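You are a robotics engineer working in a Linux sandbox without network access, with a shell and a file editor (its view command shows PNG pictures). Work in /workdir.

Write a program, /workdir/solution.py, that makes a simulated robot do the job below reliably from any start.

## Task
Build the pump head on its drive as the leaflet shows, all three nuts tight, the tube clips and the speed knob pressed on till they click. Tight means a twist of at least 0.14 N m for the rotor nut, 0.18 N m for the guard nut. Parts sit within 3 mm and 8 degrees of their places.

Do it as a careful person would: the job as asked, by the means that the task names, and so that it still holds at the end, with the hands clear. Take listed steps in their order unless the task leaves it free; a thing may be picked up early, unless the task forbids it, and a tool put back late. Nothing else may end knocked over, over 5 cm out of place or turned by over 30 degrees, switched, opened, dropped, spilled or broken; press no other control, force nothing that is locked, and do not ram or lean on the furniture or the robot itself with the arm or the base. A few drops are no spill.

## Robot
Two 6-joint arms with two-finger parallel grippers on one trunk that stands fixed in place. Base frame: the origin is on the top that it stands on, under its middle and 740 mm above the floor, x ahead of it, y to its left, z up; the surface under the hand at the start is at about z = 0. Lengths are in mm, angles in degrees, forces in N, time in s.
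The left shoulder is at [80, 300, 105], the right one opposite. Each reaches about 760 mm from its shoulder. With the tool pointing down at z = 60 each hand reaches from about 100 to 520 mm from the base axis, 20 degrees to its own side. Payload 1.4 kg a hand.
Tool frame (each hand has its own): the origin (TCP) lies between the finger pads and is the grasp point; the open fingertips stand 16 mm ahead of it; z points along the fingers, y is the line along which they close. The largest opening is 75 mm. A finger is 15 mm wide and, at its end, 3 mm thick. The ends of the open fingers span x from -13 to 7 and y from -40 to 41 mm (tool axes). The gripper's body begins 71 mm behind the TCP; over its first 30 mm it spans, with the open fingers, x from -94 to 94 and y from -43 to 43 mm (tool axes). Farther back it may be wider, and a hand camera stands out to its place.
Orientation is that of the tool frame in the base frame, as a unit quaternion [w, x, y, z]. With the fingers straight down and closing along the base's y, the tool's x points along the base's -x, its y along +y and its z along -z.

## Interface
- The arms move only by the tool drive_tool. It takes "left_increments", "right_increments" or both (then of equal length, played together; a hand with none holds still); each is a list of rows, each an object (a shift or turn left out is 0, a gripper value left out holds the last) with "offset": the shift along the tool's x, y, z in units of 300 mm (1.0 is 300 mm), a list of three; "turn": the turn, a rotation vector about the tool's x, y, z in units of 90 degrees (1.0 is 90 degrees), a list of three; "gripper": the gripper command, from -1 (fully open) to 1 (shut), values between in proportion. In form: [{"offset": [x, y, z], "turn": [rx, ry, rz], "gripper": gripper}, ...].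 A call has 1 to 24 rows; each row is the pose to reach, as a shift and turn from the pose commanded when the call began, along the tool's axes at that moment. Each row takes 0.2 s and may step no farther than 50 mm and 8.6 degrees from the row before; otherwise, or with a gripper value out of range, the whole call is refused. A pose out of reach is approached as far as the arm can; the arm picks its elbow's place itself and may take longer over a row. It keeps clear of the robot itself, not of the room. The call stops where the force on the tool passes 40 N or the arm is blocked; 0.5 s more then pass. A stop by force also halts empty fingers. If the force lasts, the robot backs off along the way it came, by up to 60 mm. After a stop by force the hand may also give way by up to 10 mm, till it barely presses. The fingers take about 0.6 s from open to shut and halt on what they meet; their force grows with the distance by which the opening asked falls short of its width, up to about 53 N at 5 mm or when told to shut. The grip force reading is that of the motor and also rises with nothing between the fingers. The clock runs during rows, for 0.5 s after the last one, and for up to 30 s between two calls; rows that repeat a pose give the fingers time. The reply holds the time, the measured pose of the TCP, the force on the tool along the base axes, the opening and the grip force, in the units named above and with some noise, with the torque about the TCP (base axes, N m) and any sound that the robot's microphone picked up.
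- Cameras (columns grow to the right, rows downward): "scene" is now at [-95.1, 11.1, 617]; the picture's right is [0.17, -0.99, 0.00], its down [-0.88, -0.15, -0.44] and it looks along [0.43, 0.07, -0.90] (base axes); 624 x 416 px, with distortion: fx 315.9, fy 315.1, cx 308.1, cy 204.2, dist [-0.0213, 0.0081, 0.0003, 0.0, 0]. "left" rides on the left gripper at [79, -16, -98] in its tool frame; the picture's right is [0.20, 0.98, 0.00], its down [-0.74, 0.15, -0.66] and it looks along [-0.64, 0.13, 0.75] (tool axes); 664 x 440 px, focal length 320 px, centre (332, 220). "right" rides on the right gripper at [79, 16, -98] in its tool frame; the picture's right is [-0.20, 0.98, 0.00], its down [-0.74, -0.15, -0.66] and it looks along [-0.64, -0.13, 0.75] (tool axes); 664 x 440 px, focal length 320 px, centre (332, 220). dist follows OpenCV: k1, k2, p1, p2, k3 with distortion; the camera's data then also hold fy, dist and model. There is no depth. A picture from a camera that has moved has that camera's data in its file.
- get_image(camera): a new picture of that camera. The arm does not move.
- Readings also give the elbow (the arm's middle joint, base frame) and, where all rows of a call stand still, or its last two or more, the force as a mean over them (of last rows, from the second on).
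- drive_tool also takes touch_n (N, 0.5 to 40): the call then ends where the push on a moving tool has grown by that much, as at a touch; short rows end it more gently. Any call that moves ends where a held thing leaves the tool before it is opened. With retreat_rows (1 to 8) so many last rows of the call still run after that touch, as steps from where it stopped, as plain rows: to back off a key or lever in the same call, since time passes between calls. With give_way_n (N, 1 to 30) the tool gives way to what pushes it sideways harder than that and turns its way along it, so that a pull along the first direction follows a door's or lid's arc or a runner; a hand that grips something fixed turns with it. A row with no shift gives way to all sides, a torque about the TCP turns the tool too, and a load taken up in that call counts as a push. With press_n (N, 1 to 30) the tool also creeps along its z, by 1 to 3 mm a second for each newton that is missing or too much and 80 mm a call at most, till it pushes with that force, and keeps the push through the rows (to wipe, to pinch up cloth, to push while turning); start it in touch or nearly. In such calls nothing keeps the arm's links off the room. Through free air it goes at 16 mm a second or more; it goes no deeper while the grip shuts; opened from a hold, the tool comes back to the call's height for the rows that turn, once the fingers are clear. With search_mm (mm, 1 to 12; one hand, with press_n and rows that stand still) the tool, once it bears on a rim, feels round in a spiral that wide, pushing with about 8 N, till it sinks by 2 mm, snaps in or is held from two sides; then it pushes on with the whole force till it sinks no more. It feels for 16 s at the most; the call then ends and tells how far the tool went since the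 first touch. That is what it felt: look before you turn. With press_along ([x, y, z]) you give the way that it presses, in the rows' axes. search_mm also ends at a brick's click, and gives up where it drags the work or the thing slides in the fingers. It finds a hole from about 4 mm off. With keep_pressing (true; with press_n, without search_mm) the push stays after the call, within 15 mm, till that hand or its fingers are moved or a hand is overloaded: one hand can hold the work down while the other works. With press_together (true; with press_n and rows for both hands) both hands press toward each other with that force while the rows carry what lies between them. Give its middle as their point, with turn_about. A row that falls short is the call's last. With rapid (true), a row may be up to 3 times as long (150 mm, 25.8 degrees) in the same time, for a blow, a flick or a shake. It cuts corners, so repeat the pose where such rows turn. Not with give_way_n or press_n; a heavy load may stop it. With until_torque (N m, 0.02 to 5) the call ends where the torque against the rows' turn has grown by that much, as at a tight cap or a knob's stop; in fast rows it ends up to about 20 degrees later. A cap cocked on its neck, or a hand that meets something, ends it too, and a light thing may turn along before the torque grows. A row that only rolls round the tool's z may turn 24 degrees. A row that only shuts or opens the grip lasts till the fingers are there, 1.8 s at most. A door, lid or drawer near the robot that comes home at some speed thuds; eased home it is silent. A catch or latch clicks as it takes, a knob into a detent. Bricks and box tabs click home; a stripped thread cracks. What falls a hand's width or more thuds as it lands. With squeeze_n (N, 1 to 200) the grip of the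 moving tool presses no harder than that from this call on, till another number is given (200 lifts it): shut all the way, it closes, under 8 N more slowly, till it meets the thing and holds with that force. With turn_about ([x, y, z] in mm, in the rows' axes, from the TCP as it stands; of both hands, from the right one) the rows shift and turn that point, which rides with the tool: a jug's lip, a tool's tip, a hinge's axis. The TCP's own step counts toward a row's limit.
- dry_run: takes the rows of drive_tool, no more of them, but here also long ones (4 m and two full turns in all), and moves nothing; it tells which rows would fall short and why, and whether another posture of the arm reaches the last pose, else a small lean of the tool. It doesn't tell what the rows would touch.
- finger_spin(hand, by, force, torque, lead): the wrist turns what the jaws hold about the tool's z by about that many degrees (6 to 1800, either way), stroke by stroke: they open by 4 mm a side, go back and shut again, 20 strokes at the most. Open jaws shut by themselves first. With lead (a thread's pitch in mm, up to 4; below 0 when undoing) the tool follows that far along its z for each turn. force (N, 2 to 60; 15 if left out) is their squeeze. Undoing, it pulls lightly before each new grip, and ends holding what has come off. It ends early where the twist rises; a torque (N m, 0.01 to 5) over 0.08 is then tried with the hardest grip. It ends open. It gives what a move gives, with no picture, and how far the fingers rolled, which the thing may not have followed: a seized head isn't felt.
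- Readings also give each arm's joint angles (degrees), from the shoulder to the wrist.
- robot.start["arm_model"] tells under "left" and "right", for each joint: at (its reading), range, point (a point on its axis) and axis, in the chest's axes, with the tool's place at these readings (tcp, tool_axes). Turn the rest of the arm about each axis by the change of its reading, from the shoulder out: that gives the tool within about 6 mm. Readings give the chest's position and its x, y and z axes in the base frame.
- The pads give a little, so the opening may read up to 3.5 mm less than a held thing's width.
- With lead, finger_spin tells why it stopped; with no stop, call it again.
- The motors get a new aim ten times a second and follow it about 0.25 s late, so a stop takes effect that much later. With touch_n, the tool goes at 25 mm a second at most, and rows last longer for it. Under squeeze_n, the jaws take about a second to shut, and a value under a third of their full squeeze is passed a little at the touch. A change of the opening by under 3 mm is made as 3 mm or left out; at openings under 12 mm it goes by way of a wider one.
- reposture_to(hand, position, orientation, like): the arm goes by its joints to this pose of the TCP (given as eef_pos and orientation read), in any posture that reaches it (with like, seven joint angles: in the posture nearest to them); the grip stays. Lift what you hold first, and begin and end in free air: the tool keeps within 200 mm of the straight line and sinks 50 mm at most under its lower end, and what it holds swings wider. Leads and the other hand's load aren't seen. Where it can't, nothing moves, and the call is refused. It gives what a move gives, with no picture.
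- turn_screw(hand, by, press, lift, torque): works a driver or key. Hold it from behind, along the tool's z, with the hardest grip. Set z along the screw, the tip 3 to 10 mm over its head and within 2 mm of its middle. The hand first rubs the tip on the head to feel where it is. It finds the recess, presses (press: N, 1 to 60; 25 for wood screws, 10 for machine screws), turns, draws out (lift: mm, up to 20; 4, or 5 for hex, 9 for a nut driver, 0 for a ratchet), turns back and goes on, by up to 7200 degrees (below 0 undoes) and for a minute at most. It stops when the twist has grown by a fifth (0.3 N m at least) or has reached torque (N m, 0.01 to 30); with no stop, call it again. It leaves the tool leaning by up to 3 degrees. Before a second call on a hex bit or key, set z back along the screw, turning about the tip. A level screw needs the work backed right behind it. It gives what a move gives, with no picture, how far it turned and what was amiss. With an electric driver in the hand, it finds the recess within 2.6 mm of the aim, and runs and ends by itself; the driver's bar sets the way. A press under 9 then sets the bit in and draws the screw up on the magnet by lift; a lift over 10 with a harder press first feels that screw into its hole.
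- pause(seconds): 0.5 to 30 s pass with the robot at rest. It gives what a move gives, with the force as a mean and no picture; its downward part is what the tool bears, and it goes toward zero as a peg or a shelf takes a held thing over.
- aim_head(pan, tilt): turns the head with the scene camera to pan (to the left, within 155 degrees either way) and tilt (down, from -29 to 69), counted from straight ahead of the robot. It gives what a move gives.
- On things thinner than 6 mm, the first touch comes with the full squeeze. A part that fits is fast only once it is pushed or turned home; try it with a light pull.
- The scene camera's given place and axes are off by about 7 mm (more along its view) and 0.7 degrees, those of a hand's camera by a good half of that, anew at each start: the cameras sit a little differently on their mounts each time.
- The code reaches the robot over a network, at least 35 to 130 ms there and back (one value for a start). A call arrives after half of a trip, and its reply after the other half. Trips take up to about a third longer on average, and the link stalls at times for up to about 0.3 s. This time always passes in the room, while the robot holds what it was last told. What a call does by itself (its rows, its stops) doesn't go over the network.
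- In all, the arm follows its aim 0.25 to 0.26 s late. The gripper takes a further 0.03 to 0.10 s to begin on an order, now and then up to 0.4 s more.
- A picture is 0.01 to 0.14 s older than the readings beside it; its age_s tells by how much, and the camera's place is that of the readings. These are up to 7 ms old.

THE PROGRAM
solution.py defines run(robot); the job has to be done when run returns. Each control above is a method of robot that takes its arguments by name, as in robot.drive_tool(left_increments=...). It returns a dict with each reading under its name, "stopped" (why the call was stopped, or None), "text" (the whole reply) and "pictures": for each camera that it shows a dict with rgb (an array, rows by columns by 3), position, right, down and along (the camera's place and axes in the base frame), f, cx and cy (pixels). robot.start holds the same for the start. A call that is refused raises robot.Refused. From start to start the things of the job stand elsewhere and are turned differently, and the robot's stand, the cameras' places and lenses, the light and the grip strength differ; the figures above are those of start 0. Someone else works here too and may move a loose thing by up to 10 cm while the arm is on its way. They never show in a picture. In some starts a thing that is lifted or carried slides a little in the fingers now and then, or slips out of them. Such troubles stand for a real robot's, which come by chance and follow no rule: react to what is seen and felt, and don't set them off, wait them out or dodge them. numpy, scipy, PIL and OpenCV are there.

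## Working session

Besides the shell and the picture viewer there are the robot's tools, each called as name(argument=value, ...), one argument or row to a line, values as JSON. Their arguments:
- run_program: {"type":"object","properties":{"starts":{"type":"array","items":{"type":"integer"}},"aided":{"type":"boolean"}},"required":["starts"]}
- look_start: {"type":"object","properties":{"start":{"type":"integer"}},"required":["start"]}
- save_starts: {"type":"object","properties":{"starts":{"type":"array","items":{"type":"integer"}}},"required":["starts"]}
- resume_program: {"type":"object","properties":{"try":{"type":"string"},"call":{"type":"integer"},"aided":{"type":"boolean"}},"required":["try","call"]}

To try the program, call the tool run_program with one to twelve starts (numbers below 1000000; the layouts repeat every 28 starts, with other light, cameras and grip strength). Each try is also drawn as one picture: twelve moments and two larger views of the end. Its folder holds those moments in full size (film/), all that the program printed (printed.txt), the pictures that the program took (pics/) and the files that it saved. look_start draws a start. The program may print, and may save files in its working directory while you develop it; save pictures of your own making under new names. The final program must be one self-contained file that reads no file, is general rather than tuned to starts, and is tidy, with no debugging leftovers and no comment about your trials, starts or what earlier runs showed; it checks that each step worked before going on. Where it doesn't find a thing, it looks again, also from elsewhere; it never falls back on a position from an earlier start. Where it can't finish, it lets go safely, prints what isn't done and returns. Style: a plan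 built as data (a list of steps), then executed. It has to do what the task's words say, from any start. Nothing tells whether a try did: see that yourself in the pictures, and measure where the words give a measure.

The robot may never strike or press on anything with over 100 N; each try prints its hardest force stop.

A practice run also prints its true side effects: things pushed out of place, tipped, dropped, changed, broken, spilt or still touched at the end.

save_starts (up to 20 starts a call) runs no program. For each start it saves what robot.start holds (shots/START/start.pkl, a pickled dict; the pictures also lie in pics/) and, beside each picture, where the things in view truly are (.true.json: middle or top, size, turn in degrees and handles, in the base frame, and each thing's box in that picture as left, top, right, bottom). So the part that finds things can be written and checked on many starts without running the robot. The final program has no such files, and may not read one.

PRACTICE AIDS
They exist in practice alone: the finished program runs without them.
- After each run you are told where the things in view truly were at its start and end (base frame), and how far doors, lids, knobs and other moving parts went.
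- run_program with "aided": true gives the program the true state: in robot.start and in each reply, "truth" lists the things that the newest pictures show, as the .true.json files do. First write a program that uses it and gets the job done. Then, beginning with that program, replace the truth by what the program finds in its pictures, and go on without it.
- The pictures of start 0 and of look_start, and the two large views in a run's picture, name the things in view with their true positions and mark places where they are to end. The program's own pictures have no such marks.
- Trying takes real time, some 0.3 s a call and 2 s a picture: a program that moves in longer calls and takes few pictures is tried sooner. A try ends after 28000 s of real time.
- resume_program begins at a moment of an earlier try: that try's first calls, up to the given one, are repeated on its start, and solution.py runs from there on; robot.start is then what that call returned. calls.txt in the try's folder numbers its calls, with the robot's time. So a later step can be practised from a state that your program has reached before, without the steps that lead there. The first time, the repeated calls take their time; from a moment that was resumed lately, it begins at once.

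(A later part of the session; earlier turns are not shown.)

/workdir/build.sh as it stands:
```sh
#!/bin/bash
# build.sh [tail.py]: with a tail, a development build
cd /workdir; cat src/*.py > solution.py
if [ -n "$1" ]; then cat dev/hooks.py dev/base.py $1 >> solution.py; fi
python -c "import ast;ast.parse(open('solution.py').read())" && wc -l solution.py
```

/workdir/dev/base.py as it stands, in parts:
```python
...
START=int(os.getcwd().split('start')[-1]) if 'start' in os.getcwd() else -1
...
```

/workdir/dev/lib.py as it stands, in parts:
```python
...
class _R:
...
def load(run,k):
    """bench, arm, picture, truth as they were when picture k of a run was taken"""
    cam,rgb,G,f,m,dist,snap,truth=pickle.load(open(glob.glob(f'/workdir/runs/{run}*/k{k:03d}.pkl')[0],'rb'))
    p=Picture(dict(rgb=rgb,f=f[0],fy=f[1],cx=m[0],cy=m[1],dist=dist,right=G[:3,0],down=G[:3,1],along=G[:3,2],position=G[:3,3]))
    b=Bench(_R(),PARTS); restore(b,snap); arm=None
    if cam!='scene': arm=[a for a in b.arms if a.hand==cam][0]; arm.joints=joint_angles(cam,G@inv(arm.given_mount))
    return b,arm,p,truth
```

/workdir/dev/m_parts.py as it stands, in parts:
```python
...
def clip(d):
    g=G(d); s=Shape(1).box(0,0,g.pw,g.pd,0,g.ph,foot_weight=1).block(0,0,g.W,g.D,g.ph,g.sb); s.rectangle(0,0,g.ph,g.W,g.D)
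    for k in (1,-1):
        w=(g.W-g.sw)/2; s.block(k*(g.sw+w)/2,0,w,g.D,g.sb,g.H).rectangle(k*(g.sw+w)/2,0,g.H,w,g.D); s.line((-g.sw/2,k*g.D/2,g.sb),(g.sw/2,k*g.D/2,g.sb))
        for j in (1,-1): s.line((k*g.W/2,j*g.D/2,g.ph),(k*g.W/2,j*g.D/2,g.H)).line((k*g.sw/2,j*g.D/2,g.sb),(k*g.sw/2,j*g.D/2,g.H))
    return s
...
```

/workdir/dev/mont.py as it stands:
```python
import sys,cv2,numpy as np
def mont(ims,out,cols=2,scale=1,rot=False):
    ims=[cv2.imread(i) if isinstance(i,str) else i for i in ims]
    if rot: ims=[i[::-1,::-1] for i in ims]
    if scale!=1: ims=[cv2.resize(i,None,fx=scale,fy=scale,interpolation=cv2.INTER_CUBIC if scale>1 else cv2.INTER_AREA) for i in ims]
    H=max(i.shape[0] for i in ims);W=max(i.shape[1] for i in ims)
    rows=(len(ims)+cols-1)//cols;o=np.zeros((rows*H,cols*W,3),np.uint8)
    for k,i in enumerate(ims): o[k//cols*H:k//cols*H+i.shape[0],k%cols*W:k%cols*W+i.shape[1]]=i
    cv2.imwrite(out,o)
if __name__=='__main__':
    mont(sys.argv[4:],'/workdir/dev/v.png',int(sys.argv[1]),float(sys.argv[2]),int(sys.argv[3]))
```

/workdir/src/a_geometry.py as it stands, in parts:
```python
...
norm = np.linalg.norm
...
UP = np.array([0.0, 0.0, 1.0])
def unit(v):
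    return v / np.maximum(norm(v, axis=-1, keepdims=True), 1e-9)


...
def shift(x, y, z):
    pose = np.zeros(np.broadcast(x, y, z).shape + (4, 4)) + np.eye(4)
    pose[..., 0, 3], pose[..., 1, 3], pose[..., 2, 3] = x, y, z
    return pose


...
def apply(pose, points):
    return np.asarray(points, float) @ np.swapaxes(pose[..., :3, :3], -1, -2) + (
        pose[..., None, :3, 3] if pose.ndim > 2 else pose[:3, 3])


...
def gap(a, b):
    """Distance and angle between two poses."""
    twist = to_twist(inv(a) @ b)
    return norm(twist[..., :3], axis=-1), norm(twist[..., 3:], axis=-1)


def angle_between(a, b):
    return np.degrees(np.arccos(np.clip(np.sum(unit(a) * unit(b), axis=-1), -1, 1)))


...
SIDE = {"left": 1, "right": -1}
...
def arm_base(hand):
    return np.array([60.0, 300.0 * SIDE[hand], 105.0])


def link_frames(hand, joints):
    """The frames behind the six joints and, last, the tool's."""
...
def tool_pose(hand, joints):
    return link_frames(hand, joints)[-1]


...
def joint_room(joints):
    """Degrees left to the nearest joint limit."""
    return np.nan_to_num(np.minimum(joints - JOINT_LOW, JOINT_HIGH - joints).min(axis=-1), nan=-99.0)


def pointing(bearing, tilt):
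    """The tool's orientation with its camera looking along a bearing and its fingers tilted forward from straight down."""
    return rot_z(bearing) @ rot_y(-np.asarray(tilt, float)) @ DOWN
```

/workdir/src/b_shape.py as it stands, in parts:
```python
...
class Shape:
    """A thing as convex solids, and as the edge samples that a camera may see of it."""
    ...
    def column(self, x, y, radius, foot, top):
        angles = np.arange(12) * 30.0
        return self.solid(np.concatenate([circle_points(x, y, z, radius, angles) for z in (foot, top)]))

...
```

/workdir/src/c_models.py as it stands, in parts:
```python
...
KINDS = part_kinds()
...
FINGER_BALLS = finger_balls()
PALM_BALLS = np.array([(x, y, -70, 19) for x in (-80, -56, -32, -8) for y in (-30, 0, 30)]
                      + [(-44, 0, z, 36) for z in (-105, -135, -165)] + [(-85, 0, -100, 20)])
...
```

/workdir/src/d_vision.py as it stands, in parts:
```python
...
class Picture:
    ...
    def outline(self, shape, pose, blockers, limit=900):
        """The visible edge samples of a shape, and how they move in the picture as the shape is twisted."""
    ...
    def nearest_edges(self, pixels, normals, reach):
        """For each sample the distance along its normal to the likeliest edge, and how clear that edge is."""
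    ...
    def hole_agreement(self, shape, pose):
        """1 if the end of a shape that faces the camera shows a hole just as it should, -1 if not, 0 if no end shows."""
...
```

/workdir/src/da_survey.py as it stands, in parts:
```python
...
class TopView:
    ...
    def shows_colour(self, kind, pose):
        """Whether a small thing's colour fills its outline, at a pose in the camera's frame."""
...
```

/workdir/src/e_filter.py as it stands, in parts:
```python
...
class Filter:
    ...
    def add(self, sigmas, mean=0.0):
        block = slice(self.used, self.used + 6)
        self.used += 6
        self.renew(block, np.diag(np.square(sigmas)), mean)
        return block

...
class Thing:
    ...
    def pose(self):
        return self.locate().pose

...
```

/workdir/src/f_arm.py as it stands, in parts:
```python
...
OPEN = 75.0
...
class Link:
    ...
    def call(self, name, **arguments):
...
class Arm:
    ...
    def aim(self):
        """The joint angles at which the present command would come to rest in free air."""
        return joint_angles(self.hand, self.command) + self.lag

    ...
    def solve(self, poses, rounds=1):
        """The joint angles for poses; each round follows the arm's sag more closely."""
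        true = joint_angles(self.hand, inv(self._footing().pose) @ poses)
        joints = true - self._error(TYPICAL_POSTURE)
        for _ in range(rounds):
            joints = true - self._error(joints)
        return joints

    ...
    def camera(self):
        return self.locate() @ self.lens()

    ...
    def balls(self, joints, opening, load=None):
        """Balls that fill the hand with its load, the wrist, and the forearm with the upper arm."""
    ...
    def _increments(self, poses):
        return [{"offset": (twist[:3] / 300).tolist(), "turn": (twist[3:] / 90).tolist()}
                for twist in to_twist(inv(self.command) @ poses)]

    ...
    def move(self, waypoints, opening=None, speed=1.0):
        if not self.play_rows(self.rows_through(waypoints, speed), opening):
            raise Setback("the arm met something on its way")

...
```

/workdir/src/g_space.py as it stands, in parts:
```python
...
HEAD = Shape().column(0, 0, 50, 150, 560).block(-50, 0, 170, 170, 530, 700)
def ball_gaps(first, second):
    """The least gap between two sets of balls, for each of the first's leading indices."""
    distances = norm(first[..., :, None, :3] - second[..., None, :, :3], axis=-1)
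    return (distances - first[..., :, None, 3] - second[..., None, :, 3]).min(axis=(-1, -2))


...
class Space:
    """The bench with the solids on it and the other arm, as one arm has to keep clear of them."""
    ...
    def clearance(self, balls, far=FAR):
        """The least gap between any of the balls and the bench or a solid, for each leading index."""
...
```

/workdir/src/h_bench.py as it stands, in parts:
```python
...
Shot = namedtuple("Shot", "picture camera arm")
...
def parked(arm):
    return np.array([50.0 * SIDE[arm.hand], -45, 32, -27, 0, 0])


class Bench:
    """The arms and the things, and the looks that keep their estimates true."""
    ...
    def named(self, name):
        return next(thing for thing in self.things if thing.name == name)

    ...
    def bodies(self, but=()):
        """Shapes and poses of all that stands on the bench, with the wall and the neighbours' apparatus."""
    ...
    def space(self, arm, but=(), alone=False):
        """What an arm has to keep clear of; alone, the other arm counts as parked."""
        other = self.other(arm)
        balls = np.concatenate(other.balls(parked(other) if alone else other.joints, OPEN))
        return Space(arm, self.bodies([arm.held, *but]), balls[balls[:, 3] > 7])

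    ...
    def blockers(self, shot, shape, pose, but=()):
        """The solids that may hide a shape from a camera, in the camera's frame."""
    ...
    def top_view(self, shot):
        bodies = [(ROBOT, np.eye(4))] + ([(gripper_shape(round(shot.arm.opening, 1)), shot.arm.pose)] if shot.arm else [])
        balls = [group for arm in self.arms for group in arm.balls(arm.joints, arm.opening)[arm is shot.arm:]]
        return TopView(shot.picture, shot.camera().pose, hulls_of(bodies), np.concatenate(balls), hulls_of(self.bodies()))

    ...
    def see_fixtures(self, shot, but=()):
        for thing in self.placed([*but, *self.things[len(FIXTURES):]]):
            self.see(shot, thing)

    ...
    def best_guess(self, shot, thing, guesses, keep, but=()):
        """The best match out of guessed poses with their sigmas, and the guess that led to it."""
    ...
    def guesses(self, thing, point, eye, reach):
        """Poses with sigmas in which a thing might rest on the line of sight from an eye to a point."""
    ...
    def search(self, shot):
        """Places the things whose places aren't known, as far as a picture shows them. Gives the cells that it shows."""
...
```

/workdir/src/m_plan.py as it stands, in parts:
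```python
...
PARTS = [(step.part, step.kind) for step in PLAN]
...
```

View /workdir/dev/v.png

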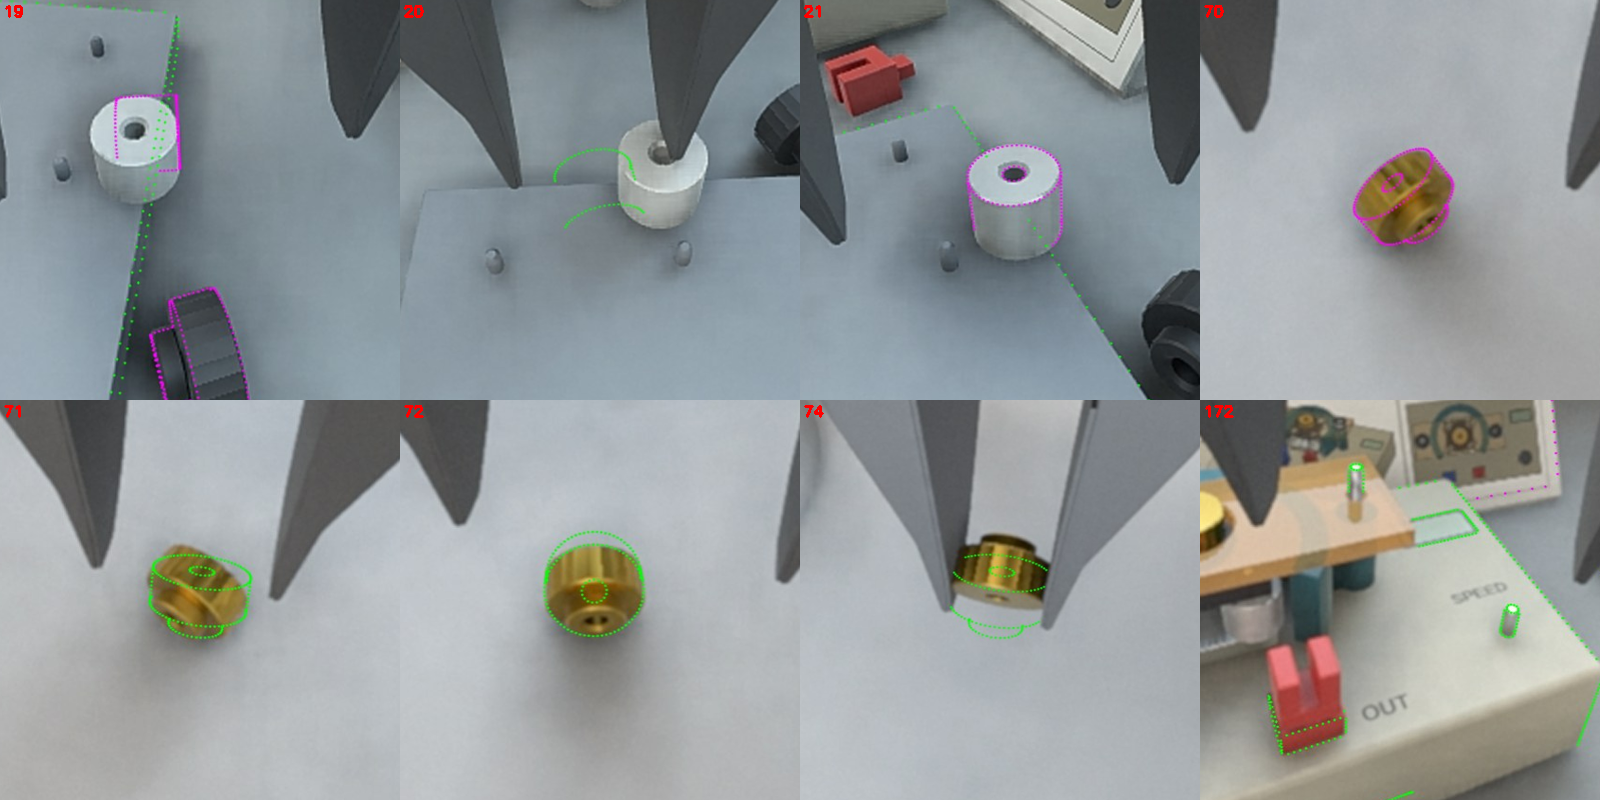

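```bash
cd /workdir/dev && cat > t_id.py <<'E'
from lib import *
import re
N={'pump drive':'drive','pump rotor':'rotor','rotor plate':'plate','roller':'roller','rotor nut':'brass nut','guard nut':'black nut','tube track':'track','rotor guard':'guard','speed knob':'knob','blue tube clip':'blue clip','red tube clip':'red clip'}
def iso(p,shape,pose,blockers):
    o=p.outline(shape,pose,blockers); off,clear=p.nearest_edges(o.pixels,o.normals,2); s=clear*np.exp(-.5*(off/.8)**2)
    a=np.radians(np.arange(0,180,15)); w=o.weights[:,None]*(o.normals@[np.cos(a),np.sin(a)])**6
    return ((s@w+0.0)/(w.sum(0)+1e-9)).min()
rows=[]
for f in sorted(glob.glob('/workdir/runs/01[56]*/notes.txt'))[int(sys.argv[1])::2]:
    run=f.split('/')[-2]; done=set()
    for l in open(f):
        m=re.match(r"\[\d+ t\d+ p(\d+)\]\s+identify (.*?) (True|False|None) ",l)
        if not m or m.group(1) in done: continue
        k,name=int(m.group(1)),m.group(2); done.add(m.group(1))
        try: b,arm,p,T=load(run,k)
        except Exception as e: print('skip',run,k,e); continue
        t=b.named(name)
        if not t.small or not t.known: continue
        shot=Shot(p,arm.camera,arm); b.see_fixtures(shot)
        gs=b.guesses(t,t.centre,t.seen_from,7)+[(t.pose,(3,3,2,3,3,5))]*t.seen_close
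        match,guess=b.best_guess(shot,t,gs,10,[t])
        if not match: continue
        P=arm.camera().pose@match.pose; c=apply(P,t.shape.centre); tilt=angle_between(P[:3,2],UP)
        tr=[x for x in T if x['name'] in N and KINDS[N[x['name']]] is t.kind and x['centre'][2]<50]
        x=min(tr,key=lambda x:norm(c-x['centre'])) if tr else None
        d=norm((c-x['centre'])[:2]) if x else 999
        dt=0 if x is None else min(abs(tilt-x['tilt']),abs(180-tilt-x['tilt']) if 'roller' in name else 999)
        lab='none' if d>28 else 'ok' if dt<15 and abs(c[2]-x['centre'][2])<5 else 'pose'
        rows.append((lab,run[-3:],k,name,match.quality,iso(p,t.shape,match.pose,b.blockers(shot,t.shape,P,[t])),match.share,p.hole_agreement(t.shape,match.pose),tilt,d,b.top_view(shot).shows_colour(t.kind,match.pose)))
pickle.dump(rows,open(f'id{sys.argv[1]}.pkl','wb'))
E
(python t_id.py 0 & python t_id.py 1; wait) 2>&1 | tail -3; python - <<'E'
import pickle,numpy as np
R=pickle.load(open('/workdir/dev/id0.pkl','rb'))+pickle.load(open('/workdir/dev/id1.pkl','rb'))
for kind in ('roller','rotor nut','guard nut','knob','clip'):
    r=[x for x in R if kind in x[3] and x[0]=='ok' and x[6]>.5]
    print(kind,len(r),'q',np.percentile([x[4] for x in r],[0,5,25,50]).round(2),'iso',np.percentile([x[5] for x in r],[0,5,25,50]).round(2),'colour',np.mean([x[10] for x in r]).round(2))
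for x in sorted(R):
    if x[0]!='ok' and x[4]>.45 and x[6]>.5: print(x[0],x[1],x[2],x[3],*[f'{v:.2f}' for v in x[4:7]],x[7],round(x[8]),round(x[9]),x[10])
E
```

```text
           ~~~~~~~~~^^^^^^^^^^^^^^^^^^^^^^^^^^^^^^^^^^^^^^^^^^^^^^^^^^^^^^^^^^^^^^^^^^^^^^^^
cv2.error: OpenCV(4.12.0) /io/opencv/modules/imgproc/src/imgwarp.cpp:1703: error: (-215:Assertion failed) !_map1.empty() in function 'remap'
Traceback (most recent call last):
  File "<stdin>", line 2, in <module>
FileNotFoundError: [Errno 2] No such file or directory: '/workdir/dev/id0.pkl'
```

```bash
cd /workdir/dev && sed -i 's/        if not match: continue/        if not match or match.quality<.1: continue/' t_id.py && (python t_id.py 0 & python t_id.py 1; wait) 2>&1 | tail -3; cat > t_id2.py <<'E'
import pickle,numpy as np
R=pickle.load(open('/workdir/dev/id0.pkl','rb'))+pickle.load(open('/workdir/dev/id1.pkl','rb'))
for kind in ('roller','rotor nut','guard nut','knob','clip'):
    r=[x for x in R if kind in x[3] and x[0]=='ok' and x[6]>.5]
    print(kind,len(r),'q',np.percentile([x[4] for x in r],[0,5,25,50]).round(2),'iso',np.percentile([x[5] for x in r],[0,5,25,50]).round(2),'colour',np.mean([x[10] for x in r]).round(2))
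for x in sorted(R):
    if x[0]!='ok' and x[4]>.45 and x[6]>.5: print(x[0],x[1],x[2],x[3],*[f'{v:.2f}' for v in x[4:7]],x[7],round(x[8]),round(x[9]),x[10])
E
python t_id2.py
```

```text
roller 94 q [0.63 0.68 0.74 0.79] iso [0.39 0.56 0.66 0.72] colour 1.0
rotor nut 22 q [0.47 0.57 0.69 0.78] iso [0.44 0.5  0.59 0.69] colour 1.0
guard nut 33 q [0.57 0.62 0.76 0.82] iso [0.51 0.57 0.72 0.78] colour 1.0
knob 10 q [0.67 0.68 0.74 0.76] iso [0.59 0.6  0.64 0.74] colour 1.0
clip 73 q [0.32 0.66 0.71 0.74] iso [0.25 0.54 0.63 0.66] colour 1.0
none 153 92 roller 2 0.73 0.70 1.00 0 1 117 True
none 168 69 roller 4 0.48 0.44 0.93 0 89 219 True
none 168 71 roller 4 0.46 0.43 0.93 0 87 219 True
none 168 75 roller 4 0.48 0.44 0.93 0 89 219 True
none 168 83 roller 4 0.49 0.41 0.97 0 90 102 True
none 168 86 roller 4 0.49 0.55 0.57 0 1 93 True
none 168 87 roller 4 0.57 0.72 0.55 0 1 102 True
none 171 159 guard nut 2 0.56 0.48 1.00 0 41 138 True
none 171 165 guard nut 2 0.59 0.01 1.00 0 75 144 True
none 171 167 guard nut 2 0.55 0.01 1.00 0 59 149 True
none 171 169 guard nut 2 0.46 0.01 1.00 0 58 147 True
none 171 172 guard nut 2 0.54 0.06 1.00 0 74 154 True
none 171 184 guard nut 2 0.55 0.02 1.00 0 72 153 True
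none 171 187 guard nut 2 0.49 0.01 0.96 0 85 150 True
none 171 189 guard nut 2 0.55 0.07 1.00 0 74 159 True
none 171 191 guard nut 2 0.63 0.00 1.00 0 59 163 True
none 171 193 guard nut 2 0.55 0.02 1.00 0 59 163 True
none 173 178 guard nut 2 0.51 0.02 1.00 0 71 71 False
none 173 179 guard nut 2 0.66 0.22 1.00 0 43 111 False
none 176 256 knob 0.47 0.35 0.58 0 91 163 True
none 176 258 knob 0.48 0.08 0.95 0 89 192 False
none 176 296 knob 0.59 0.48 0.71 0 90 382 True
none 179 172 guard nut 1 0.60 0.01 0.51 0 66 134 True
none 179 173 guard nut 1 0.59 0.46 1.00 0 179 110 True
none 179 174 guard nut 1 0.60 0.56 1.00 0 180 111 True
pose 179 19 roller 1 0.49 0.37 0.87 0 89 10 True
pose 179 70 rotor nut 0.55 0.47 1.00 1 44 6 True
pose 179 72 rotor nut 0.50 0.41 1.00 1 58 11 True
```

```bash
cd /workdir && cat src/a_geometry.py | sed -n 95,184p; cat > dev/x7.py <<'E'
SPECIAL=(1,2)
LIMIT=5000
def main(bench,named,drive):
    for arm in bench.arms: arm.move([np.r_[arm.aim[0], parked(arm)[1:]], parked(arm)], OPEN)
    rng=np.random.default_rng(START); out=[]; arm=bench.arms[START-1]; s=SIDE[arm.hand]; space=bench.space(arm)
    def ask(rows):
        t=bench.link.call("dry_run", **{f"{arm.hand}_increments": arm._increments(tool_pose(arm.hand,np.array(rows)))})["text"]
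        m=re.search(r"\(row (\d+): (.*?)[;)]",t); return (int(m.group(1))-1,m.group(2)) if m else (None,None)
    n=0
    while n<450:
        P=shift(rng.uniform(20,330),s*rng.uniform(-200,480),rng.uniform(5,170))@pointing(rng.uniform(0,360),rng.uniform(-35,65))
        q=arm.solve(P)
        if not joint_room(q)>2: continue
        hand,upper,fore,wrist=arm.balls(q[None],40)
        room=min(space.clearance(np.concatenate([hand,wrist,fore],1)+(0,0,0,0))[0] if 0 else 99,Space(arm,[],space.other_balls).room(q[None],40)[0])
        if hand[0,:,2].min()<0 or not -20<room<40: continue
        if room>hand[0,:,2].min()-6 and rng.random()<.7: continue
        up=arm.solve(shift(*(unit((P[:3,3]-arm_base(arm.hand))*(1,1,0))*90+(40,0,70)))@P)
        if not joint_room(up)>2: continue
        n+=1
        try:
            first=list(np.linspace(arm.joints,up,10)[1:]); rows=first+list(np.linspace(up,q,16)[1:]); i,why=ask(rows)
            if i is None: out.append(('ok',q,None,rows)); continue
            if i==0: continue
            head=list(np.array(rows[:i])[np.unique(np.linspace(0,i-1,min(i,16)).round().astype(int))])
            fine=head+list(np.linspace(rows[i-1],rows[i],9)[1:]); j,why2=ask(fine)
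            if j: out.append((why2,fine[j],fine[j-1],fine[:j]))
        except Setback as e: out.append(('refused '+str(e)[:60],q,None,None))
    pickle.dump((arm.hand,out),open('body.pkl','wb')); print(__import__('collections').Counter(o[0] for o in out))
E
./build.sh dev/x7.py
```

```text
def gap(a, b):
    """Distance and angle between two poses."""
    twist = to_twist(inv(a) @ b)
    return norm(twist[..., :3], axis=-1), norm(twist[..., 3:], axis=-1)


def angle_between(a, b):
    return np.degrees(np.arccos(np.clip(np.sum(unit(a) * unit(b), axis=-1), -1, 1)))


def heading(v):
    return np.degrees(np.arctan2(v[..., 1], v[..., 0]))


def wrap(angle, period=360):
    return (angle + period / 2) % period - period / 2


# ---------------------------------------------------------------- arm kinematics

SIDE = {"left": 1, "right": -1}
DOWN = rot_y(180)
UPPER_ARM, FOREARM, WRIST_DROP, TOOL_OFFSET = 264.0, (245.0, 60.0), 74.0, (44.0, 0.0, 166.3)
JOINT_AXES = (2, 1, 1, 1, 0, 2)
JOINT_LOW = np.array([-148.0, -88.0, -59.0, -178.0, -88.0, -118.0])
JOINT_HIGH = np.array([148.0, 118.0, 85.0, -2.0, 88.0, 118.0])
LINK_MASSES = ((1, (0, 0, 130), 1.0), (2, (130, 0, 40), 1.0), (3, (20, 0, -40), 0.45), (4, (0, 0, -30), 0.4),
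               (5, (0, 0, -80), 0.75))


def arm_base(hand):
    return np.array([60.0, 300.0 * SIDE[hand], 105.0])


def link_frames(hand, joints):
    """The frames behind the six joints and, last, the tool's."""
    links = (arm_base(hand), (20, 0, 0), (0, 0, UPPER_ARM), (FOREARM[0], 0, FOREARM[1]), (0, 0, -WRIST_DROP),
             (0, 0, 0))
    frames, pose = [], np.eye(4)
    for i, (link, axis) in enumerate(zip(links, JOINT_AXES)):
        pose = pose @ shift(*link) @ spin(axis, joints[..., i])
        frames.append(pose)
    return frames + [pose @ DOWN @ shift(*TOOL_OFFSET)]


def tool_pose(hand, joints):
    return link_frames(hand, joints)[-1]


def joint_angles(hand, pose):
    """Joint angles for tool poses, with the elbow up; NaN where the arm is too short."""
    roll = pose @ inv(DOWN @ shift(*TOOL_OFFSET))
    wrist = roll[..., :3, 3] - arm_base(hand)
    swing = heading(wrist)
    local = rot_z(-swing) @ roll
    pitch = np.arctan2(local[..., 0, 2], local[..., 2, 2])
    lean = np.arcsin(np.clip(-local[..., 1, 2], -1, 1))
    twist = np.arctan2(local[..., 1, 0], local[..., 1, 1])
    out = np.hypot(wrist[..., 0], wrist[..., 1]) - 20 + WRIST_DROP * np.sin(pitch)
    up = wrist[..., 2] + WRIST_DROP * np.cos(pitch)
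    forearm = np.hypot(*FOREARM)
    cosine = (out ** 2 + up ** 2 - UPPER_ARM ** 2 - forearm ** 2) / (2 * UPPER_ARM * forearm)
    bend = np.arccos(np.where(np.abs(cosine) < 0.998, cosine, np.nan))
    shoulder = np.arctan2(out, up) - np.arctan2(forearm * np.sin(bend), UPPER_ARM + forearm * np.cos(bend))
    elbow = bend - np.arctan2(*FOREARM)
    angles = [np.radians(swing), shoulder, elbow, pitch - shoulder - elbow, lean, twist]
    return np.degrees(np.stack(angles, axis=-1))


def gravity_torques(joints):
    """Rough torques of the arm's own weight on its joints, in N m."""
    frames = link_frames("left", joints)
    torques = np.zeros(np.shape(joints))
    for link, centre, mass in LINK_MASSES:
        centre = frames[link][..., :3, :] @ np.r_[centre, 1]
        for i in range(1, link + 1):
            moment = np.cross(centre - frames[i][..., :3, 3], -9.81e-3 * mass * UP)
            torques[..., i] += np.sum(moment * frames[i][..., :3, JOINT_AXES[i]], axis=-1)
    return torques


def joint_room(joints):
    """Degrees left to the nearest joint limit."""
    return np.nan_to_num(np.minimum(joints - JOINT_LOW, JOINT_HIGH - joints).min(axis=-1), nan=-99.0)


def pointing(bearing, tilt):
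    """The tool's orientation with its camera looking along a bearing and its fingers tilted forward from straight down."""
    return rot_z(bearing) @ rot_y(-np.asarray(tilt, float)) @ DOWN
2709 solution.py
```

run_program(
  starts=[1,2],
  aided=true,
)

```text
start 1: the program ran to its end; ended at 82 s after 570 calls; force stops 0; side effects: none; picture: runs/017_start1/film.png
truly, at the start (base frame, mm): pump drive middle [405.0, 67.0, 57.0], turned -90.0 degrees; pump rotor middle [347.0, 257.0, 17.0], turned -100.0 degrees; rotor plate middle [298.0, 383.0, 4.0], turned -97.0 degrees; tube track middle [486.0, 383.0, 19.0], turned 9.0 degrees; rotor guard middle [251.0, 102.0, 14.0], turned -85.0 degrees; roller middle [180.0, -122.0, 9.0], turned 126.0 degrees; roller middle [375.0, -306.0, 9.0], turned 164.0 degrees; roller middle [217.0, -13.0, 9.0], turned -92.0 degrees; roller middle [173.0, 23.0, 9.0], turned 55.0 degrees; rotor nut middle [159.0, -51.0, 8.0], turned -133.0 degrees; guard nut middle [258.0, -242.0, 8.0], turned -130.0 degrees; guard nut middle [265.0, -304.0, 8.0], turned 88.0 degrees; blue tube clip middle [456.0, -84.0, 8.0], turned 156.0 degrees; red tube clip middle [206.0, -296.0, 8.0], turned 54.0 degrees; speed knob middle [452.0, -211.0, 24.0], turned 91.0 degrees; collection tube middle [385.0, -365.0, 42.0], turned -90.0 degrees
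truly, at the end (base frame, mm): pump drive middle [405.0, 67.0, 57.0], turned -90.0 degrees; pump rotor middle [347.0, 257.0, 17.0], turned -100.0 degrees; rotor plate middle [298.0, 383.0, 4.0], turned -97.0 degrees; tube track middle [486.0, 383.0, 19.0], turned 9.0 degrees; rotor guard middle [251.0, 102.0, 14.0], turned -85.0 degrees; roller middle [180.0, -122.0, 9.0], turned 126.0 degrees; roller middle [375.0, -306.0, 9.0], turned 164.0 degrees; roller middle [217.0, -13.0, 9.0], turned -92.0 degrees; roller middle [173.0, 23.0, 9.0], turned 55.0 degrees; rotor nut middle [159.0, -51.0, 8.0], turned -133.0 degrees; guard nut middle [258.0, -242.0, 8.0], turned -130.0 degrees; guard nut middle [265.0, -304.0, 8.0], turned 88.0 degrees; blue tube clip middle [456.0, -84.0, 8.0], turned 156.0 degrees; red tube clip middle [206.0, -296.0, 8.0], turned 54.0 degrees; speed knob middle [452.0, -211.0, 24.0], turned 91.0 degrees; collection tube middle [309.0, -365.0, 42.0], turned -90.0 degrees
Counter({'ok': 332, "the arm would meet the robot's body": 79, 'joint 4 at its end (1 is at the shoulder': 27, 'joint 4, 6 at its end (1 is at the shoulder': 5, 'the arm would meet the other arm': 3, "the arm can't take that pose from this posture": 1})

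start 2: the program ran to its end; ended at 80 s after 589 calls; force stops 0; side effects: none; picture: runs/017_start2/film.png
truly, at the start (base frame, mm): pump drive middle [347.0, 50.0, 57.0], turned -90.0 degrees; pump rotor middle [413.0, 227.0, 17.0], turned 19.0 degrees; rotor plate middle [240.0, 225.0, 4.0], turned 23.0 degrees; tube track middle [329.0, 441.0, 19.0], turned -113.0 degrees; rotor guard middle [202.0, 80.0, 14.0], turned -97.0 degrees; roller middle [463.0, 26.0, 9.0], turned 15.0 degrees; roller middle [499.0, -166.0, 9.0], turned -75.0 degrees; roller middle [272.0, -237.0, 9.0], turned 167.0 degrees; roller middle [545.0, -210.0, 9.0], turned 18.0 degrees; rotor nut middle [414.0, -269.0, 8.0], turned 113.0 degrees; guard nut middle [274.0, -286.0, 8.0], turned 106.0 degrees; guard nut middle [220.0, -213.0, 8.0], turned -120.0 degrees; blue tube clip middle [163.0, -35.0, 8.0], turned 105.0 degrees; red tube clip middle [341.0, -306.0, 8.0], turned 33.0 degrees; speed knob middle [199.0, -83.0, 10.0], turned 131.0 degrees; collection tube middle [385.0, -365.0, 42.0], turned -90.0 degrees
truly, at the end (base frame, mm): pump drive middle [347.0, 50.0, 57.0], turned -90.0 degrees; pump rotor middle [413.0, 227.0, 17.0], turned 19.0 degrees; rotor plate middle [240.0, 225.0, 4.0], turned 23.0 degrees; tube track middle [329.0, 441.0, 19.0], turned -113.0 degrees; rotor guard middle [202.0, 80.0, 14.0], turned -97.0 degrees; roller middle [463.0, 26.0, 9.0], turned 15.0 degrees; roller middle [499.0, -166.0, 9.0], turned -75.0 degrees; roller middle [272.0, -237.0, 9.0], turned 167.0 degrees; roller middle [545.0, -210.0, 9.0], turned 18.0 degrees; rotor nut middle [414.0, -269.0, 8.0], turned 113.0 degrees; guard nut middle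 [274.0, -286.0, 8.0], turned 106.0 degrees; guard nut middle [220.0, -213.0, 8.0], turned -120.0 degrees; blue tube clip middle [163.0, -35.0, 8.0], turned 105.0 degrees; red tube clip middle [341.0, -306.0, 8.0], turned 33.0 degrees; speed knob middle [199.0, -83.0, 10.0], turned 131.0 degrees; collection tube middle [309.0, -365.0, 42.0], turned -90.0 degrees
Counter({'ok': 313, "the arm would meet the robot's body": 81, 'joint 4 at its end (1 is at the shoulder': 32, 'joint 6 at its end (1 is at the shoulder': 5, 'the arm would meet the other arm': 5, 'joint 4, 6 at its end (1 is at the shoulder': 5})
```

```bash
cd /workdir/dev && cat > t_body.py <<'E'
from lib import *
b=Bench(_R(),PARTS)
for a in b.arms: a.joints=parked(a)
for n in (1,2):
    hand,out=pickle.load(open(f'/workdir/runs/017_start{n}/body.pkl','rb')); arm=[a for a in b.arms if a.hand==hand][0]
    J=np.array([o[1] for o in out if 'joint 4' in o[0]]); print(hand,'j4',np.percentile(J[:,3],[0,25,50,75,100]))
    if n==1: print(J[:8].round())
    parts={'trunk':Shape().column(0,0,57,0,14).column(0,0,48,0,35).column(0,0,36,0,150),'head':HEAD,'base':Shape().column(*arm_base(hand)[:2],58,0,140),'obase':Shape().column(*(arm_base(hand)[:2]*(1,-1)),58,0,140)}
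    def table(q):
        h,u,f,w=[x[0] for x in arm.balls(q[None],75)]; nf=2*len(FINGER_BALLS); G={'fing':h[:nf],'palm':h[nf:nf+12],'motor':h[nf+12:nf+len(PALM_BALLS)],'cam':h[-4:-3],'stalk':h[-3:],'wrist':w,'fore':f}
        r={}
        for pn,s in parts.items():
            sp=Space(arm,[],None); sp.bodies=Space(arm,[(s,shift(0,0,500))],None).bodies[:1]
            for gn,g in G.items(): r[gn+'-'+pn]=sp.clearance((g+(0,0,500,0))[None],100)[0]
        for gn,g in G.items():
            if gn not in('fore',): r[gn+'-upper']=ball_gaps(g,u)
        return r
    D={}
    for o in out:
        if 'body' in o[0]:
            t=table(o[1]); k=min(t,key=t.get); D.setdefault(k,[]).append(round(float(t[k])))
    for k,v in D.items(): print(' ',k,sorted(v))
    D={}
    for o in out:
        if o[0]=='ok':
            t=table(o[1])
            for k in t: D.setdefault(k,[]).append(round(float(t[k])))
    print('  ok:',{k:sorted(v)[:3] for k,v in D.items() if min(v)<35})
E
python t_body.py
```

```text
Traceback (most recent call last):
  File "/workdir/dev/t_body.py", line 2, in <module>
    b=Bench(_R(),PARTS)
            ^^
NameError: name '_R' is not defined
```

```bash
cd /workdir/dev && sed -i 's/b=Bench(_R(),PARTS)/import lib; b=Bench(lib._R(),PARTS)/' t_body.py && python t_body.py
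```

```text
left j4 [-39.66 -18.3  -14.67  -9.92  -6.57]
[[-49.   2.  13. -33.  26. -94.]
 [-50.  -9.   9.  -7. -35. -79.]
 [-56.  15.  -6. -19.  10. -80.]
 [-56.  -0.   8. -15. -25. -74.]
 [-60.  -6.  19. -22. -22. -69.]
 [-73.  -4.  15. -17.  14. -62.]
 [-47.  38. -35. -11. -49. -80.]
 [-85.  -0.  23. -16.  20. -47.]]
  palm-head [-24, -24, -23, -18, -14, -11, 32]
  cam-trunk [1]
  fing-base [-11, -5, -5, 2, 3, 4, 8, 10, 10, 11, 11, 12, 14, 16, 23, 31, 40]
  fing-upper [-2, 4, 22, 30, 36, 39]
  cam-base [-14, -13, -13, -13, -11, -9, -9, -8, -8, -7, -7, -6, -5, -4, -4, 1, 2, 3, 3, 3, 4, 5, 7, 8, 8, 8, 15, 21]
  cam-head [-24, -24, -24, -24, 16]
  cam-upper [-7, -1]
  wrist-head [-43, -28, -26, -5, 2, 10, 13]
  fing-head [-7, 32, 35, 47]
  fore-head [-37]
  fing-trunk [3]
  ok: {'fing-trunk': [-7, -1, -1], 'palm-trunk': [3, 11, 13], 'motor-trunk': [18, 33, 34], 'cam-trunk': [-20, -13, -5], 'stalk-trunk': [11, 11, 18], 'fing-head': [-15, -15, -15], 'palm-head': [-16, -11, -9], 'motor-head': [-5, 1, 2], 'cam-head': [-20, -6, -6], 'stalk-head': [-13, -2, 0], 'wrist-head': [-17, -15, -14], 'fore-head': [-17, -2, -1], 'fing-base': [4, 4, 5], 'palm-base': [2, 4, 5], 'motor-base': [-13, 3, 5], 'cam-base': [-10, -8, -7], 'stalk-base': [8, 12, 13], 'wrist-base': [15, 24, 32], 'fore-base': [26, 37, 38], 'fing-obase': [33, 72, 80], 'fing-upper': [9, 9, 10], 'palm-upper': [10, 10, 12], 'motor-upper': [5, 13, 15], 'cam-upper': [-11, -8, -7], 'stalk-upper': [17, 18, 19], 'wrist-upper': [12, 30, 31]}
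right j4 [-43.95 -22.38 -16.55 -11.92  -7.25]
  fing-base [-8, -6, -2, -1, 4, 5, 6, 6, 7, 9, 9, 10, 10, 11, 11, 11, 13, 14, 18, 24, 29, 29, 30, 34]
  cam-trunk [-10, -1]
  cam-upper [-13, -8, -8, -7, -7]
  cam-base [-17, -15, -13, -11, -6, -5, -3, -2, -2, -1, -1, 0, 1, 2, 2, 3, 3, 3, 5, 7, 16, 31, 34, 44]
  fing-trunk [-15, -9, 1, 32]
  cam-head [-24, -24, -22, 21]
  fing-upper [-3, 2, 5, 10, 12, 17, 17, 21, 25, 30, 30]
  motor-base [8, 16, 20]
  palm-base [5]
  motor-head [-41, -25]
  palm-head [-24]
  ok: {'fing-trunk': [-15, 6, 13], 'palm-trunk': [-7, 13, 21], 'motor-trunk': [20, 30, 32], 'cam-trunk': [-7, -6, -4], 'stalk-trunk': [17, 17, 18], 'fing-head': [-11, -7, -1], 'palm-head': [-17, -3, -1], 'motor-head': [-8, -6, 8], 'cam-head': [-13, -10, -10], 'stalk-head': [-12, 1, 4], 'wrist-head': [-18, -18, -18], 'fore-head': [-18, -6, -4], 'fing-base': [0, 1, 2], 'palm-base': [-7, -3, -2], 'motor-base': [-1, 2, 15], 'cam-base': [-8, -8, -6], 'stalk-base': [5, 9, 10], 'wrist-base': [7, 22, 31], 'fore-base': [19, 32, 37], 'fing-upper': [5, 7, 7], 'palm-upper': [1, 3, 6], 'motor-upper': [15, 20, 30], 'cam-upper': [-15, -9, -7], 'stalk-upper': [12, 14, 16], 'wrist-upper': [20, 34, 34]}
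```

```bash
cd /workdir/dev && python - <<'E'
import re
s=open('t_body.py').read()
s=s.replace("    D={}\n    for o in out:\n        if 'body' in o[0]:","    P0=tool_pose(hand,parked(arm))\n    out=[o for o in out if o[3] is not None and gap(P0,tool_pose(hand,np.array(o[3]+[o[1]])))[1].max()<160]\n    print(__import__('collections').Counter(o[0][:22] for o in out))\n    ALL.extend((hand,o[0]=='ok',o[1]) for o in out if o[0]=='ok' or 'body' in o[0]); ALL.extend((hand,True,o[2]) for o in out if 'body' in o[0])\n    D={}\n    for o in out:\n        if 'body' in o[0]:")
s=s.replace("for n in (1,2):","ALL=[]\nfor n in (1,2):").replace("    if n==1: print(J[:8].round())\n","").replace("    print('  ok:'","    0 and print('  ok:'")
s+="pickle.dump(ALL,open('body_all.pkl','wb'))\n"
open('t_body.py','w').write(s)
E
python t_body.py
```

```text
left j4 [-39.66 -18.3  -14.67  -9.92  -6.57]
Counter({'ok': 315, 'the arm would meet the': 72})
  palm-head [-24, -24, -18, -14, -11]
  cam-trunk [1]
  fing-base [-11, -5, -5, 2, 3, 4, 10, 10, 11, 11, 12, 14, 16, 23, 31, 40]
  fing-upper [-2, 4, 22, 30, 36, 39]
  cam-base [-14, -13, -13, -13, -11, -9, -9, -8, -8, -7, -7, -5, -4, -4, 1, 2, 3, 3, 3, 4, 5, 7, 8, 8, 8, 15]
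  cam-head [-24, -24, -24, -24, 16]
  wrist-head [-43, -28, -26, -5, 2, 10, 13]
  fing-head [35]
  fore-head [-37]
  cam-upper [-1]
  fing-trunk [3]
right j4 [-43.95 -22.38 -16.55 -11.92  -7.25]
Counter({'ok': 295, 'the arm would meet the': 74})
  fing-base [-8, -6, -2, -1, 4, 5, 6, 6, 7, 9, 10, 10, 11, 11, 11, 13, 14, 18, 29, 29, 30, 34]
  cam-trunk [-10, -1]
  cam-upper [-13, -8, -7, -7]
  cam-base [-17, -15, -13, -11, -6, -5, -3, -2, -2, -1, 0, 1, 2, 2, 3, 3, 3, 5, 7, 16, 31, 44]
  fing-trunk [-15, -9, 1]
  cam-head [-24, -24, -22, 21]
  fing-upper [-3, 2, 5, 10, 12, 17, 17, 21, 25, 30, 30]
  motor-base [8, 16, 20]
  palm-base [5]
  motor-head [-41]
```

```bash
cd /workdir/dev && cat > t_body2.py <<'E'
from lib import *
from scipy.optimize import minimize
A=pickle.load(open('body_all.pkl','rb')); ok=np.array([a[1] for a in A]); S=np.array([SIDE[a[0]] for a in A])
F=np.array([link_frames(a[0],a[2]) for a in A])
def seg(p,a,b):
    d=b-a; t=np.clip(((p-a)*d).sum(-1)/(d*d).sum(-1),0,1); return norm(p-a-t[...,None]*d,axis=-1)
def pt(k,v): v=np.broadcast_to(v,(len(F),3)); return (F[:,k,:3,:3]@v[...,None])[...,0]+F[:,k,:3,3]
def gaps(x):
    hx,hz,hr,cx,cz,cr,bx,bt,ur,tr,hx2,hr2,br=x
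    balls=[(pt(6,np.array([hx+(hx2-hx)*t,0,hz+(-166-hz)*t])),hr+(hr2-hr)*t) for t in np.linspace(0,1,8)]+[(pt(6,np.c_[cx+0*S,-17*S,cz+0*S]),cr)]
    base=np.c_[bx+0*S,300*S,0*S]
    G=[]
    for p,r in balls: G.append([seg(p,base,base+(0,0,bt))-r-br,seg(p,pt(1,np.zeros(3)),pt(1,np.array([0,0,264.])))-r-ur,seg(p,np.zeros(3),np.array([0,0,600.]))-r-tr])
    return np.array(G)
def loss(x,w): g=gaps(x).min((0,1)); return np.log1p(np.logaddexp(0,np.where(ok,-g,g)/w)).sum()
x=np.array([-30,0,35,85,-105,22,60,140,45,25,-44,40,55.])
for w in (8,4,2): r=minimize(loss,x,args=(w,),method='Powell'); x=r.x; g=gaps(x).min((0,1)); print(x.round(),r.fun,(g[ok]<-3).sum(),(g[~ok]>3).sum(),(~ok).sum())
print(np.sort(g[~ok])[::-1][:25].round(),np.sort(g[ok])[:15].round())
G=gaps(x); w=G.reshape(27,-1).argmin(0); print(__import__('collections').Counter(map(lambda i:divmod(int(i),3),w[~ok])))
E
python t_body2.py
```

```text
[ -40.  -45.   59.   89. -108.    4.   51.   78.  -13.   18. -130.   33.   77.] 195.47551544775996 7 118 143
[ -39.  -46.   64.   92. -108.    8.   54.   84.  -13.   18. -139.   34.   73.] 209.6799147509917 19 84 143
[ -39.  -52.   65.   88. -114.   10.   57.   96.  -13.   16. -140.   35.   69.] 244.86494955724913 23 73 143
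[45. 42. 38. 35. 34. 33. 32. 30. 30. 28. 28. 27. 25. 25. 23. 23. 23. 23. 22. 22. 21. 20. 20. 20. 19.] [-43. -21. -19. -11. -10. -10.  -7.  -7.  -7.  -6.  -6.  -5.  -5.  -5.  -5.]
Counter({(0, 0): 68, (8, 0): 49, (8, 2): 12, (0, 2): 11, (5, 2): 1, (1, 2): 1, (3, 0): 1})
```

```bash
cd /workdir && python - <<'E'
import pickle
L=pickle.load(open('runs/017_start1/log.pkl','rb')); n=0; seen=set()
for name,k,r in L:
    if name=='dry_run':
        t=r['text']; key=('meet' in t,'other' in t,'end' in t)
        if key not in seen or ('meet' in t and n<3): seen.add(key); n+='meet' in t; print(t[:700]); print([x for x in r if x!='text']); print()
E
```

```text
every row is in reach
['stopped', 'every row is in reach', 'truth']

left hand would fall short: row 8, 9, 10, 11, 12, 13, 14, 15, 16, 17, 18, 19, 20, 21, 22, 23, 24 (row 8: joint 6 at its end (1 is at the shoulder); short by 39.0 mm and 136.0 degrees; another posture of the arm reaches the last pose)
['stopped', 'left hand would fall short', 'truth']

left hand would fall short: row 22, 23, 24 (row 22: the arm would meet the robot's body; short by 8.0 mm and 0.0 degrees; no clear posture reaches the last pose from here; it does with the tool turned by [-10.0, 11.0, -2.0] degrees about the base axes)
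['stopped', 'left hand would fall short', 'truth']

left hand would fall short: row 20, 21, 22, 23, 24 (row 20: the arm would meet the robot's body; short by 4.0 mm and 0.0 degrees; no clear posture reaches the last pose from here; it does with the tool turned by [-10.0, 11.0, -2.0] degrees about the base axes)
['stopped', 'left hand would fall short', 'truth']

left hand would fall short: row 20, 21, 22, 23, 24 (row 20: the arm would meet the robot's body; short by 6.0 mm and 0.0 degrees; no clear posture reaches the last pose from here)
['stopped', 'left hand would fall short', 'truth']

left hand would fall short: row 8, 9, 10, 11, 12, 13, 14, 15, 16, 17, 18, 19, 20, 21, 22, 23, 24 (row 8: joint 4, 6 at its end (1 is at the shoulder); short by 34.0 mm and 182.0 degrees; no clear posture reaches the last pose from here)
['stopped', 'left hand would fall short', 'truth']

left hand would fall short: row 18, 19, 20, 21, 22, 23, 24 (row 18: the arm would meet the robot's body; short by 8.0 mm and 0.0 degrees; another posture of the arm reaches the last pose)
['stopped', 'left hand would fall short', 'truth']

left hand would fall short: row 9 (row 9: the arm can't take that pose from this posture; short by 92.0 mm and 228.0 degrees; another posture of the arm reaches the last pose)
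['stopped', 'left hand would fall short', 'truth']
```

```bash
cd /workdir/dev && cat > t_body3.py <<'E'
from lib import *
R=[]
for n in (1,2):
    hand,out=pickle.load(open(f'/workdir/runs/017_start{n}/body.pkl','rb')); P0=tool_pose(hand,np.array([50.0*SIDE[hand],-45,32,-27,0,0]))
    for o in out:
        if o[3] is None or gap(P0,tool_pose(hand,np.array(o[3]+[o[1]])))[1].max()>160 or not(o[0]=='ok' or 'body' in o[0]): continue
        P=tool_pose(hand,o[1]); pts=apply(P,np.array([(0,0,0),(87,-18*SIDE[hand],-108),(-44,0,-70),(-44,0,-160)]))
        R.append((o[0]!='ok',*norm(pts[:,:2]-arm_base(hand)[:2],axis=1),*norm(pts[:,:2],axis=1),pts[0,2],pts[1,2]))
R=np.array(R); bad=R[:,0]>0
np.set_printoptions(precision=0)
for i,nm in enumerate(['tcp-base','cam-base','palm-base','wrist-base','tcp-tr','cam-tr','palm-tr','wrist-tr'],1):
    e=[0,50,70,80,90,100,110,120,130,140,160,180]
    print(nm,' '.join(f'{a}:{bad[(R[:,i]>=a)&(R[:,i]<b)].sum()}/{((R[:,i]>=a)&(R[:,i]<b)).sum()}' for a,b in zip(e,e[1:])))
rest=bad&(R[:,1]>125)&(R[:,2]>95)&(R[:,5:9].min(1)>70)
print(R[rest][:,1:])
E
python t_body3.py
```

```text
tcp-base 0:0/0 50:0/1 70:0/0 80:1/5 90:1/4 100:1/7 110:11/18 120:16/36 130:15/41 140:38/132 160:10/83
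cam-base 0:3/20 50:15/48 70:18/47 80:14/51 90:2/36 100:8/50 110:5/40 120:7/32 130:4/25 140:11/60 160:15/53
palm-base 0:0/0 50:0/0 70:0/0 80:0/0 90:0/1 100:3/7 110:7/17 120:18/45 130:25/58 140:28/112 160:21/87
wrist-base 0:0/0 50:6/13 70:2/8 80:8/17 90:5/26 100:5/23 110:16/44 120:14/51 130:16/58 140:31/98 160:13/76
tcp-tr 0:0/0 50:7/8 70:3/3 80:4/5 90:3/14 100:2/13 110:2/19 120:2/21 130:1/14 140:10/35 160:9/40
cam-tr 0:11/17 50:2/25 70:4/14 80:2/13 90:3/15 100:3/24 110:1/10 120:1/15 130:3/16 140:6/27 160:2/26
palm-tr 0:1/1 50:2/2 70:1/1 80:3/5 90:4/7 100:2/15 110:4/9 120:5/26 130:1/15 140:6/30 160:9/42
wrist-tr 0:1/1 50:2/2 70:1/3 80:3/6 90:7/14 100:3/16 110:2/19 120:3/17 130:1/19 140:6/40 160:3/27
[[257. 212. 283. 273.  79. 103.  94.  88.  78. 173.]
 [158. 194. 131. 130. 257. 238. 317. 349.  71. 205.]
 [129. 146. 133. 127. 316. 415. 292. 312.  59. 142.]
 [139. 127. 156. 159. 444. 423. 452. 453.  68. 183.]
 [152. 210. 149. 148. 452. 515. 438. 441.  50. 147.]
 [159. 237. 151. 156. 161.  76. 183. 165.  46. 130.]
 [286. 159. 245. 167.  71. 147.  83. 141. 102.  76.]
 [164. 163. 153. 136. 143. 227. 153. 196.  44.  55.]
 [360. 227. 323. 246. 115.  90.  94.  93.  62.  44.]
 [163. 133. 166. 148. 464. 376. 468. 440.  32.  87.]
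 [148. 117. 181. 198. 451. 407. 487. 503.  70. 198.]
 [153. 176. 165. 160. 153. 183. 152. 153.  61. 159.]
 [127. 110. 156. 152. 181. 256. 150. 155.  73. 176.]
 [149. 191. 129. 129. 209. 161. 272. 299.  73. 203.]
 [136. 191. 135. 133. 437. 455. 441. 438.  57. 154.]
 [150. 161. 153. 147. 452. 412. 458. 448.  67. 143.]
 [153. 172. 170. 172. 156. 157. 166. 169.  68. 180.]
 [137. 140. 153. 140. 188. 186. 195. 191.  60. 146.]
 [157. 215. 156. 158. 158. 135. 162. 148.  50. 108.]
 [144. 201. 132. 131. 163. 116. 197. 204.  73. 188.]
 [155. 180. 123. 123. 330. 337. 372. 402. 124. 261.]
 [141. 173. 129. 136. 224. 189. 292. 328.  48. 182.]
 [359. 402. 346. 343.  80.  97. 112. 121.  65. 183.]
 [301. 179. 302. 260.  93. 175.  92. 115.  61. 108.]
 [136. 179. 108. 106. 372. 381. 391. 403. 123. 254.]
 [145. 190. 112. 106. 451. 490. 413. 403. 111. 232.]
 [233. 120. 257. 233.  98. 188.  82.  97.  61. 142.]
 [213. 235. 161. 139. 104.  88. 178. 227.  63. 201.]
 [148. 168. 166. 173. 188. 139. 226. 239.  69. 190.]
 [159. 172. 132. 129. 454. 476. 404. 380.  82. 215.]
 [141. 158. 158. 154. 188. 155. 208. 205.  72. 175.]
 [141. 188. 131. 131. 445. 486. 428. 431.  64. 162.]
 [149. 192. 152. 150. 454. 487. 452. 451.  66. 172.]
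 [142. 190. 136. 138. 438. 431. 438. 436.  70. 158.]
 [147. 126. 169. 174. 453. 420. 469. 472.  30. 147.]
 [151. 117. 137. 102. 455. 356. 439. 386.  42.  57.]
 [149. 175. 163. 169. 174. 132. 209. 221.  72. 193.]
 [157. 106. 139. 117. 463. 371. 444. 404.  41.  38.]
 [129. 104. 136. 117. 419. 401. 420. 414.  68. 133.]
 [134. 197. 123. 122. 287. 226. 327. 328.  71. 180.]
 [167. 227. 136. 130. 145.  79. 197. 212.  81. 202.]
 [153. 216. 129. 126. 156.  94. 198. 207.  77. 194.]
 [132. 144. 131. 135. 372. 423. 321. 305.  39. 162.]
 [137. 206. 136. 140. 438. 505. 435. 446.  74. 136.]
 [140. 112. 118.  89. 198. 225. 201. 222.  81.  77.]
 [152. 189. 133. 134. 196. 153. 262. 295.  53. 185.]
 [150. 158. 154. 148. 455. 429. 460. 454.  60. 143.]
 [148. 184. 129. 131. 400. 410. 419. 432.  47. 180.]
 [146. 108. 161. 147. 450. 370. 467. 452.  47. 131.]
 [130. 186. 129. 131. 422. 391. 421. 399.  35.  82.]
 [201. 124. 173. 142. 489. 428. 471. 448.  83.  56.]
 [271. 201. 312. 312.  84. 105.  98.  98.  66. 174.]
 [126. 156. 127. 115. 425. 447. 425. 421.  82. 133.]
 [133. 132. 126. 122. 413. 433. 414. 427.  29.  48.]
 [145. 100. 131.  90. 161. 283. 176. 232.  50.  69.]
 [142. 182. 143. 145. 180. 124. 221. 232.  74. 193.]
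 [137. 145. 145. 140. 441. 438. 441. 439.  59. 155.]
 [271. 238. 291. 280.  83.  77. 105.  95.  64. 156.]]
```

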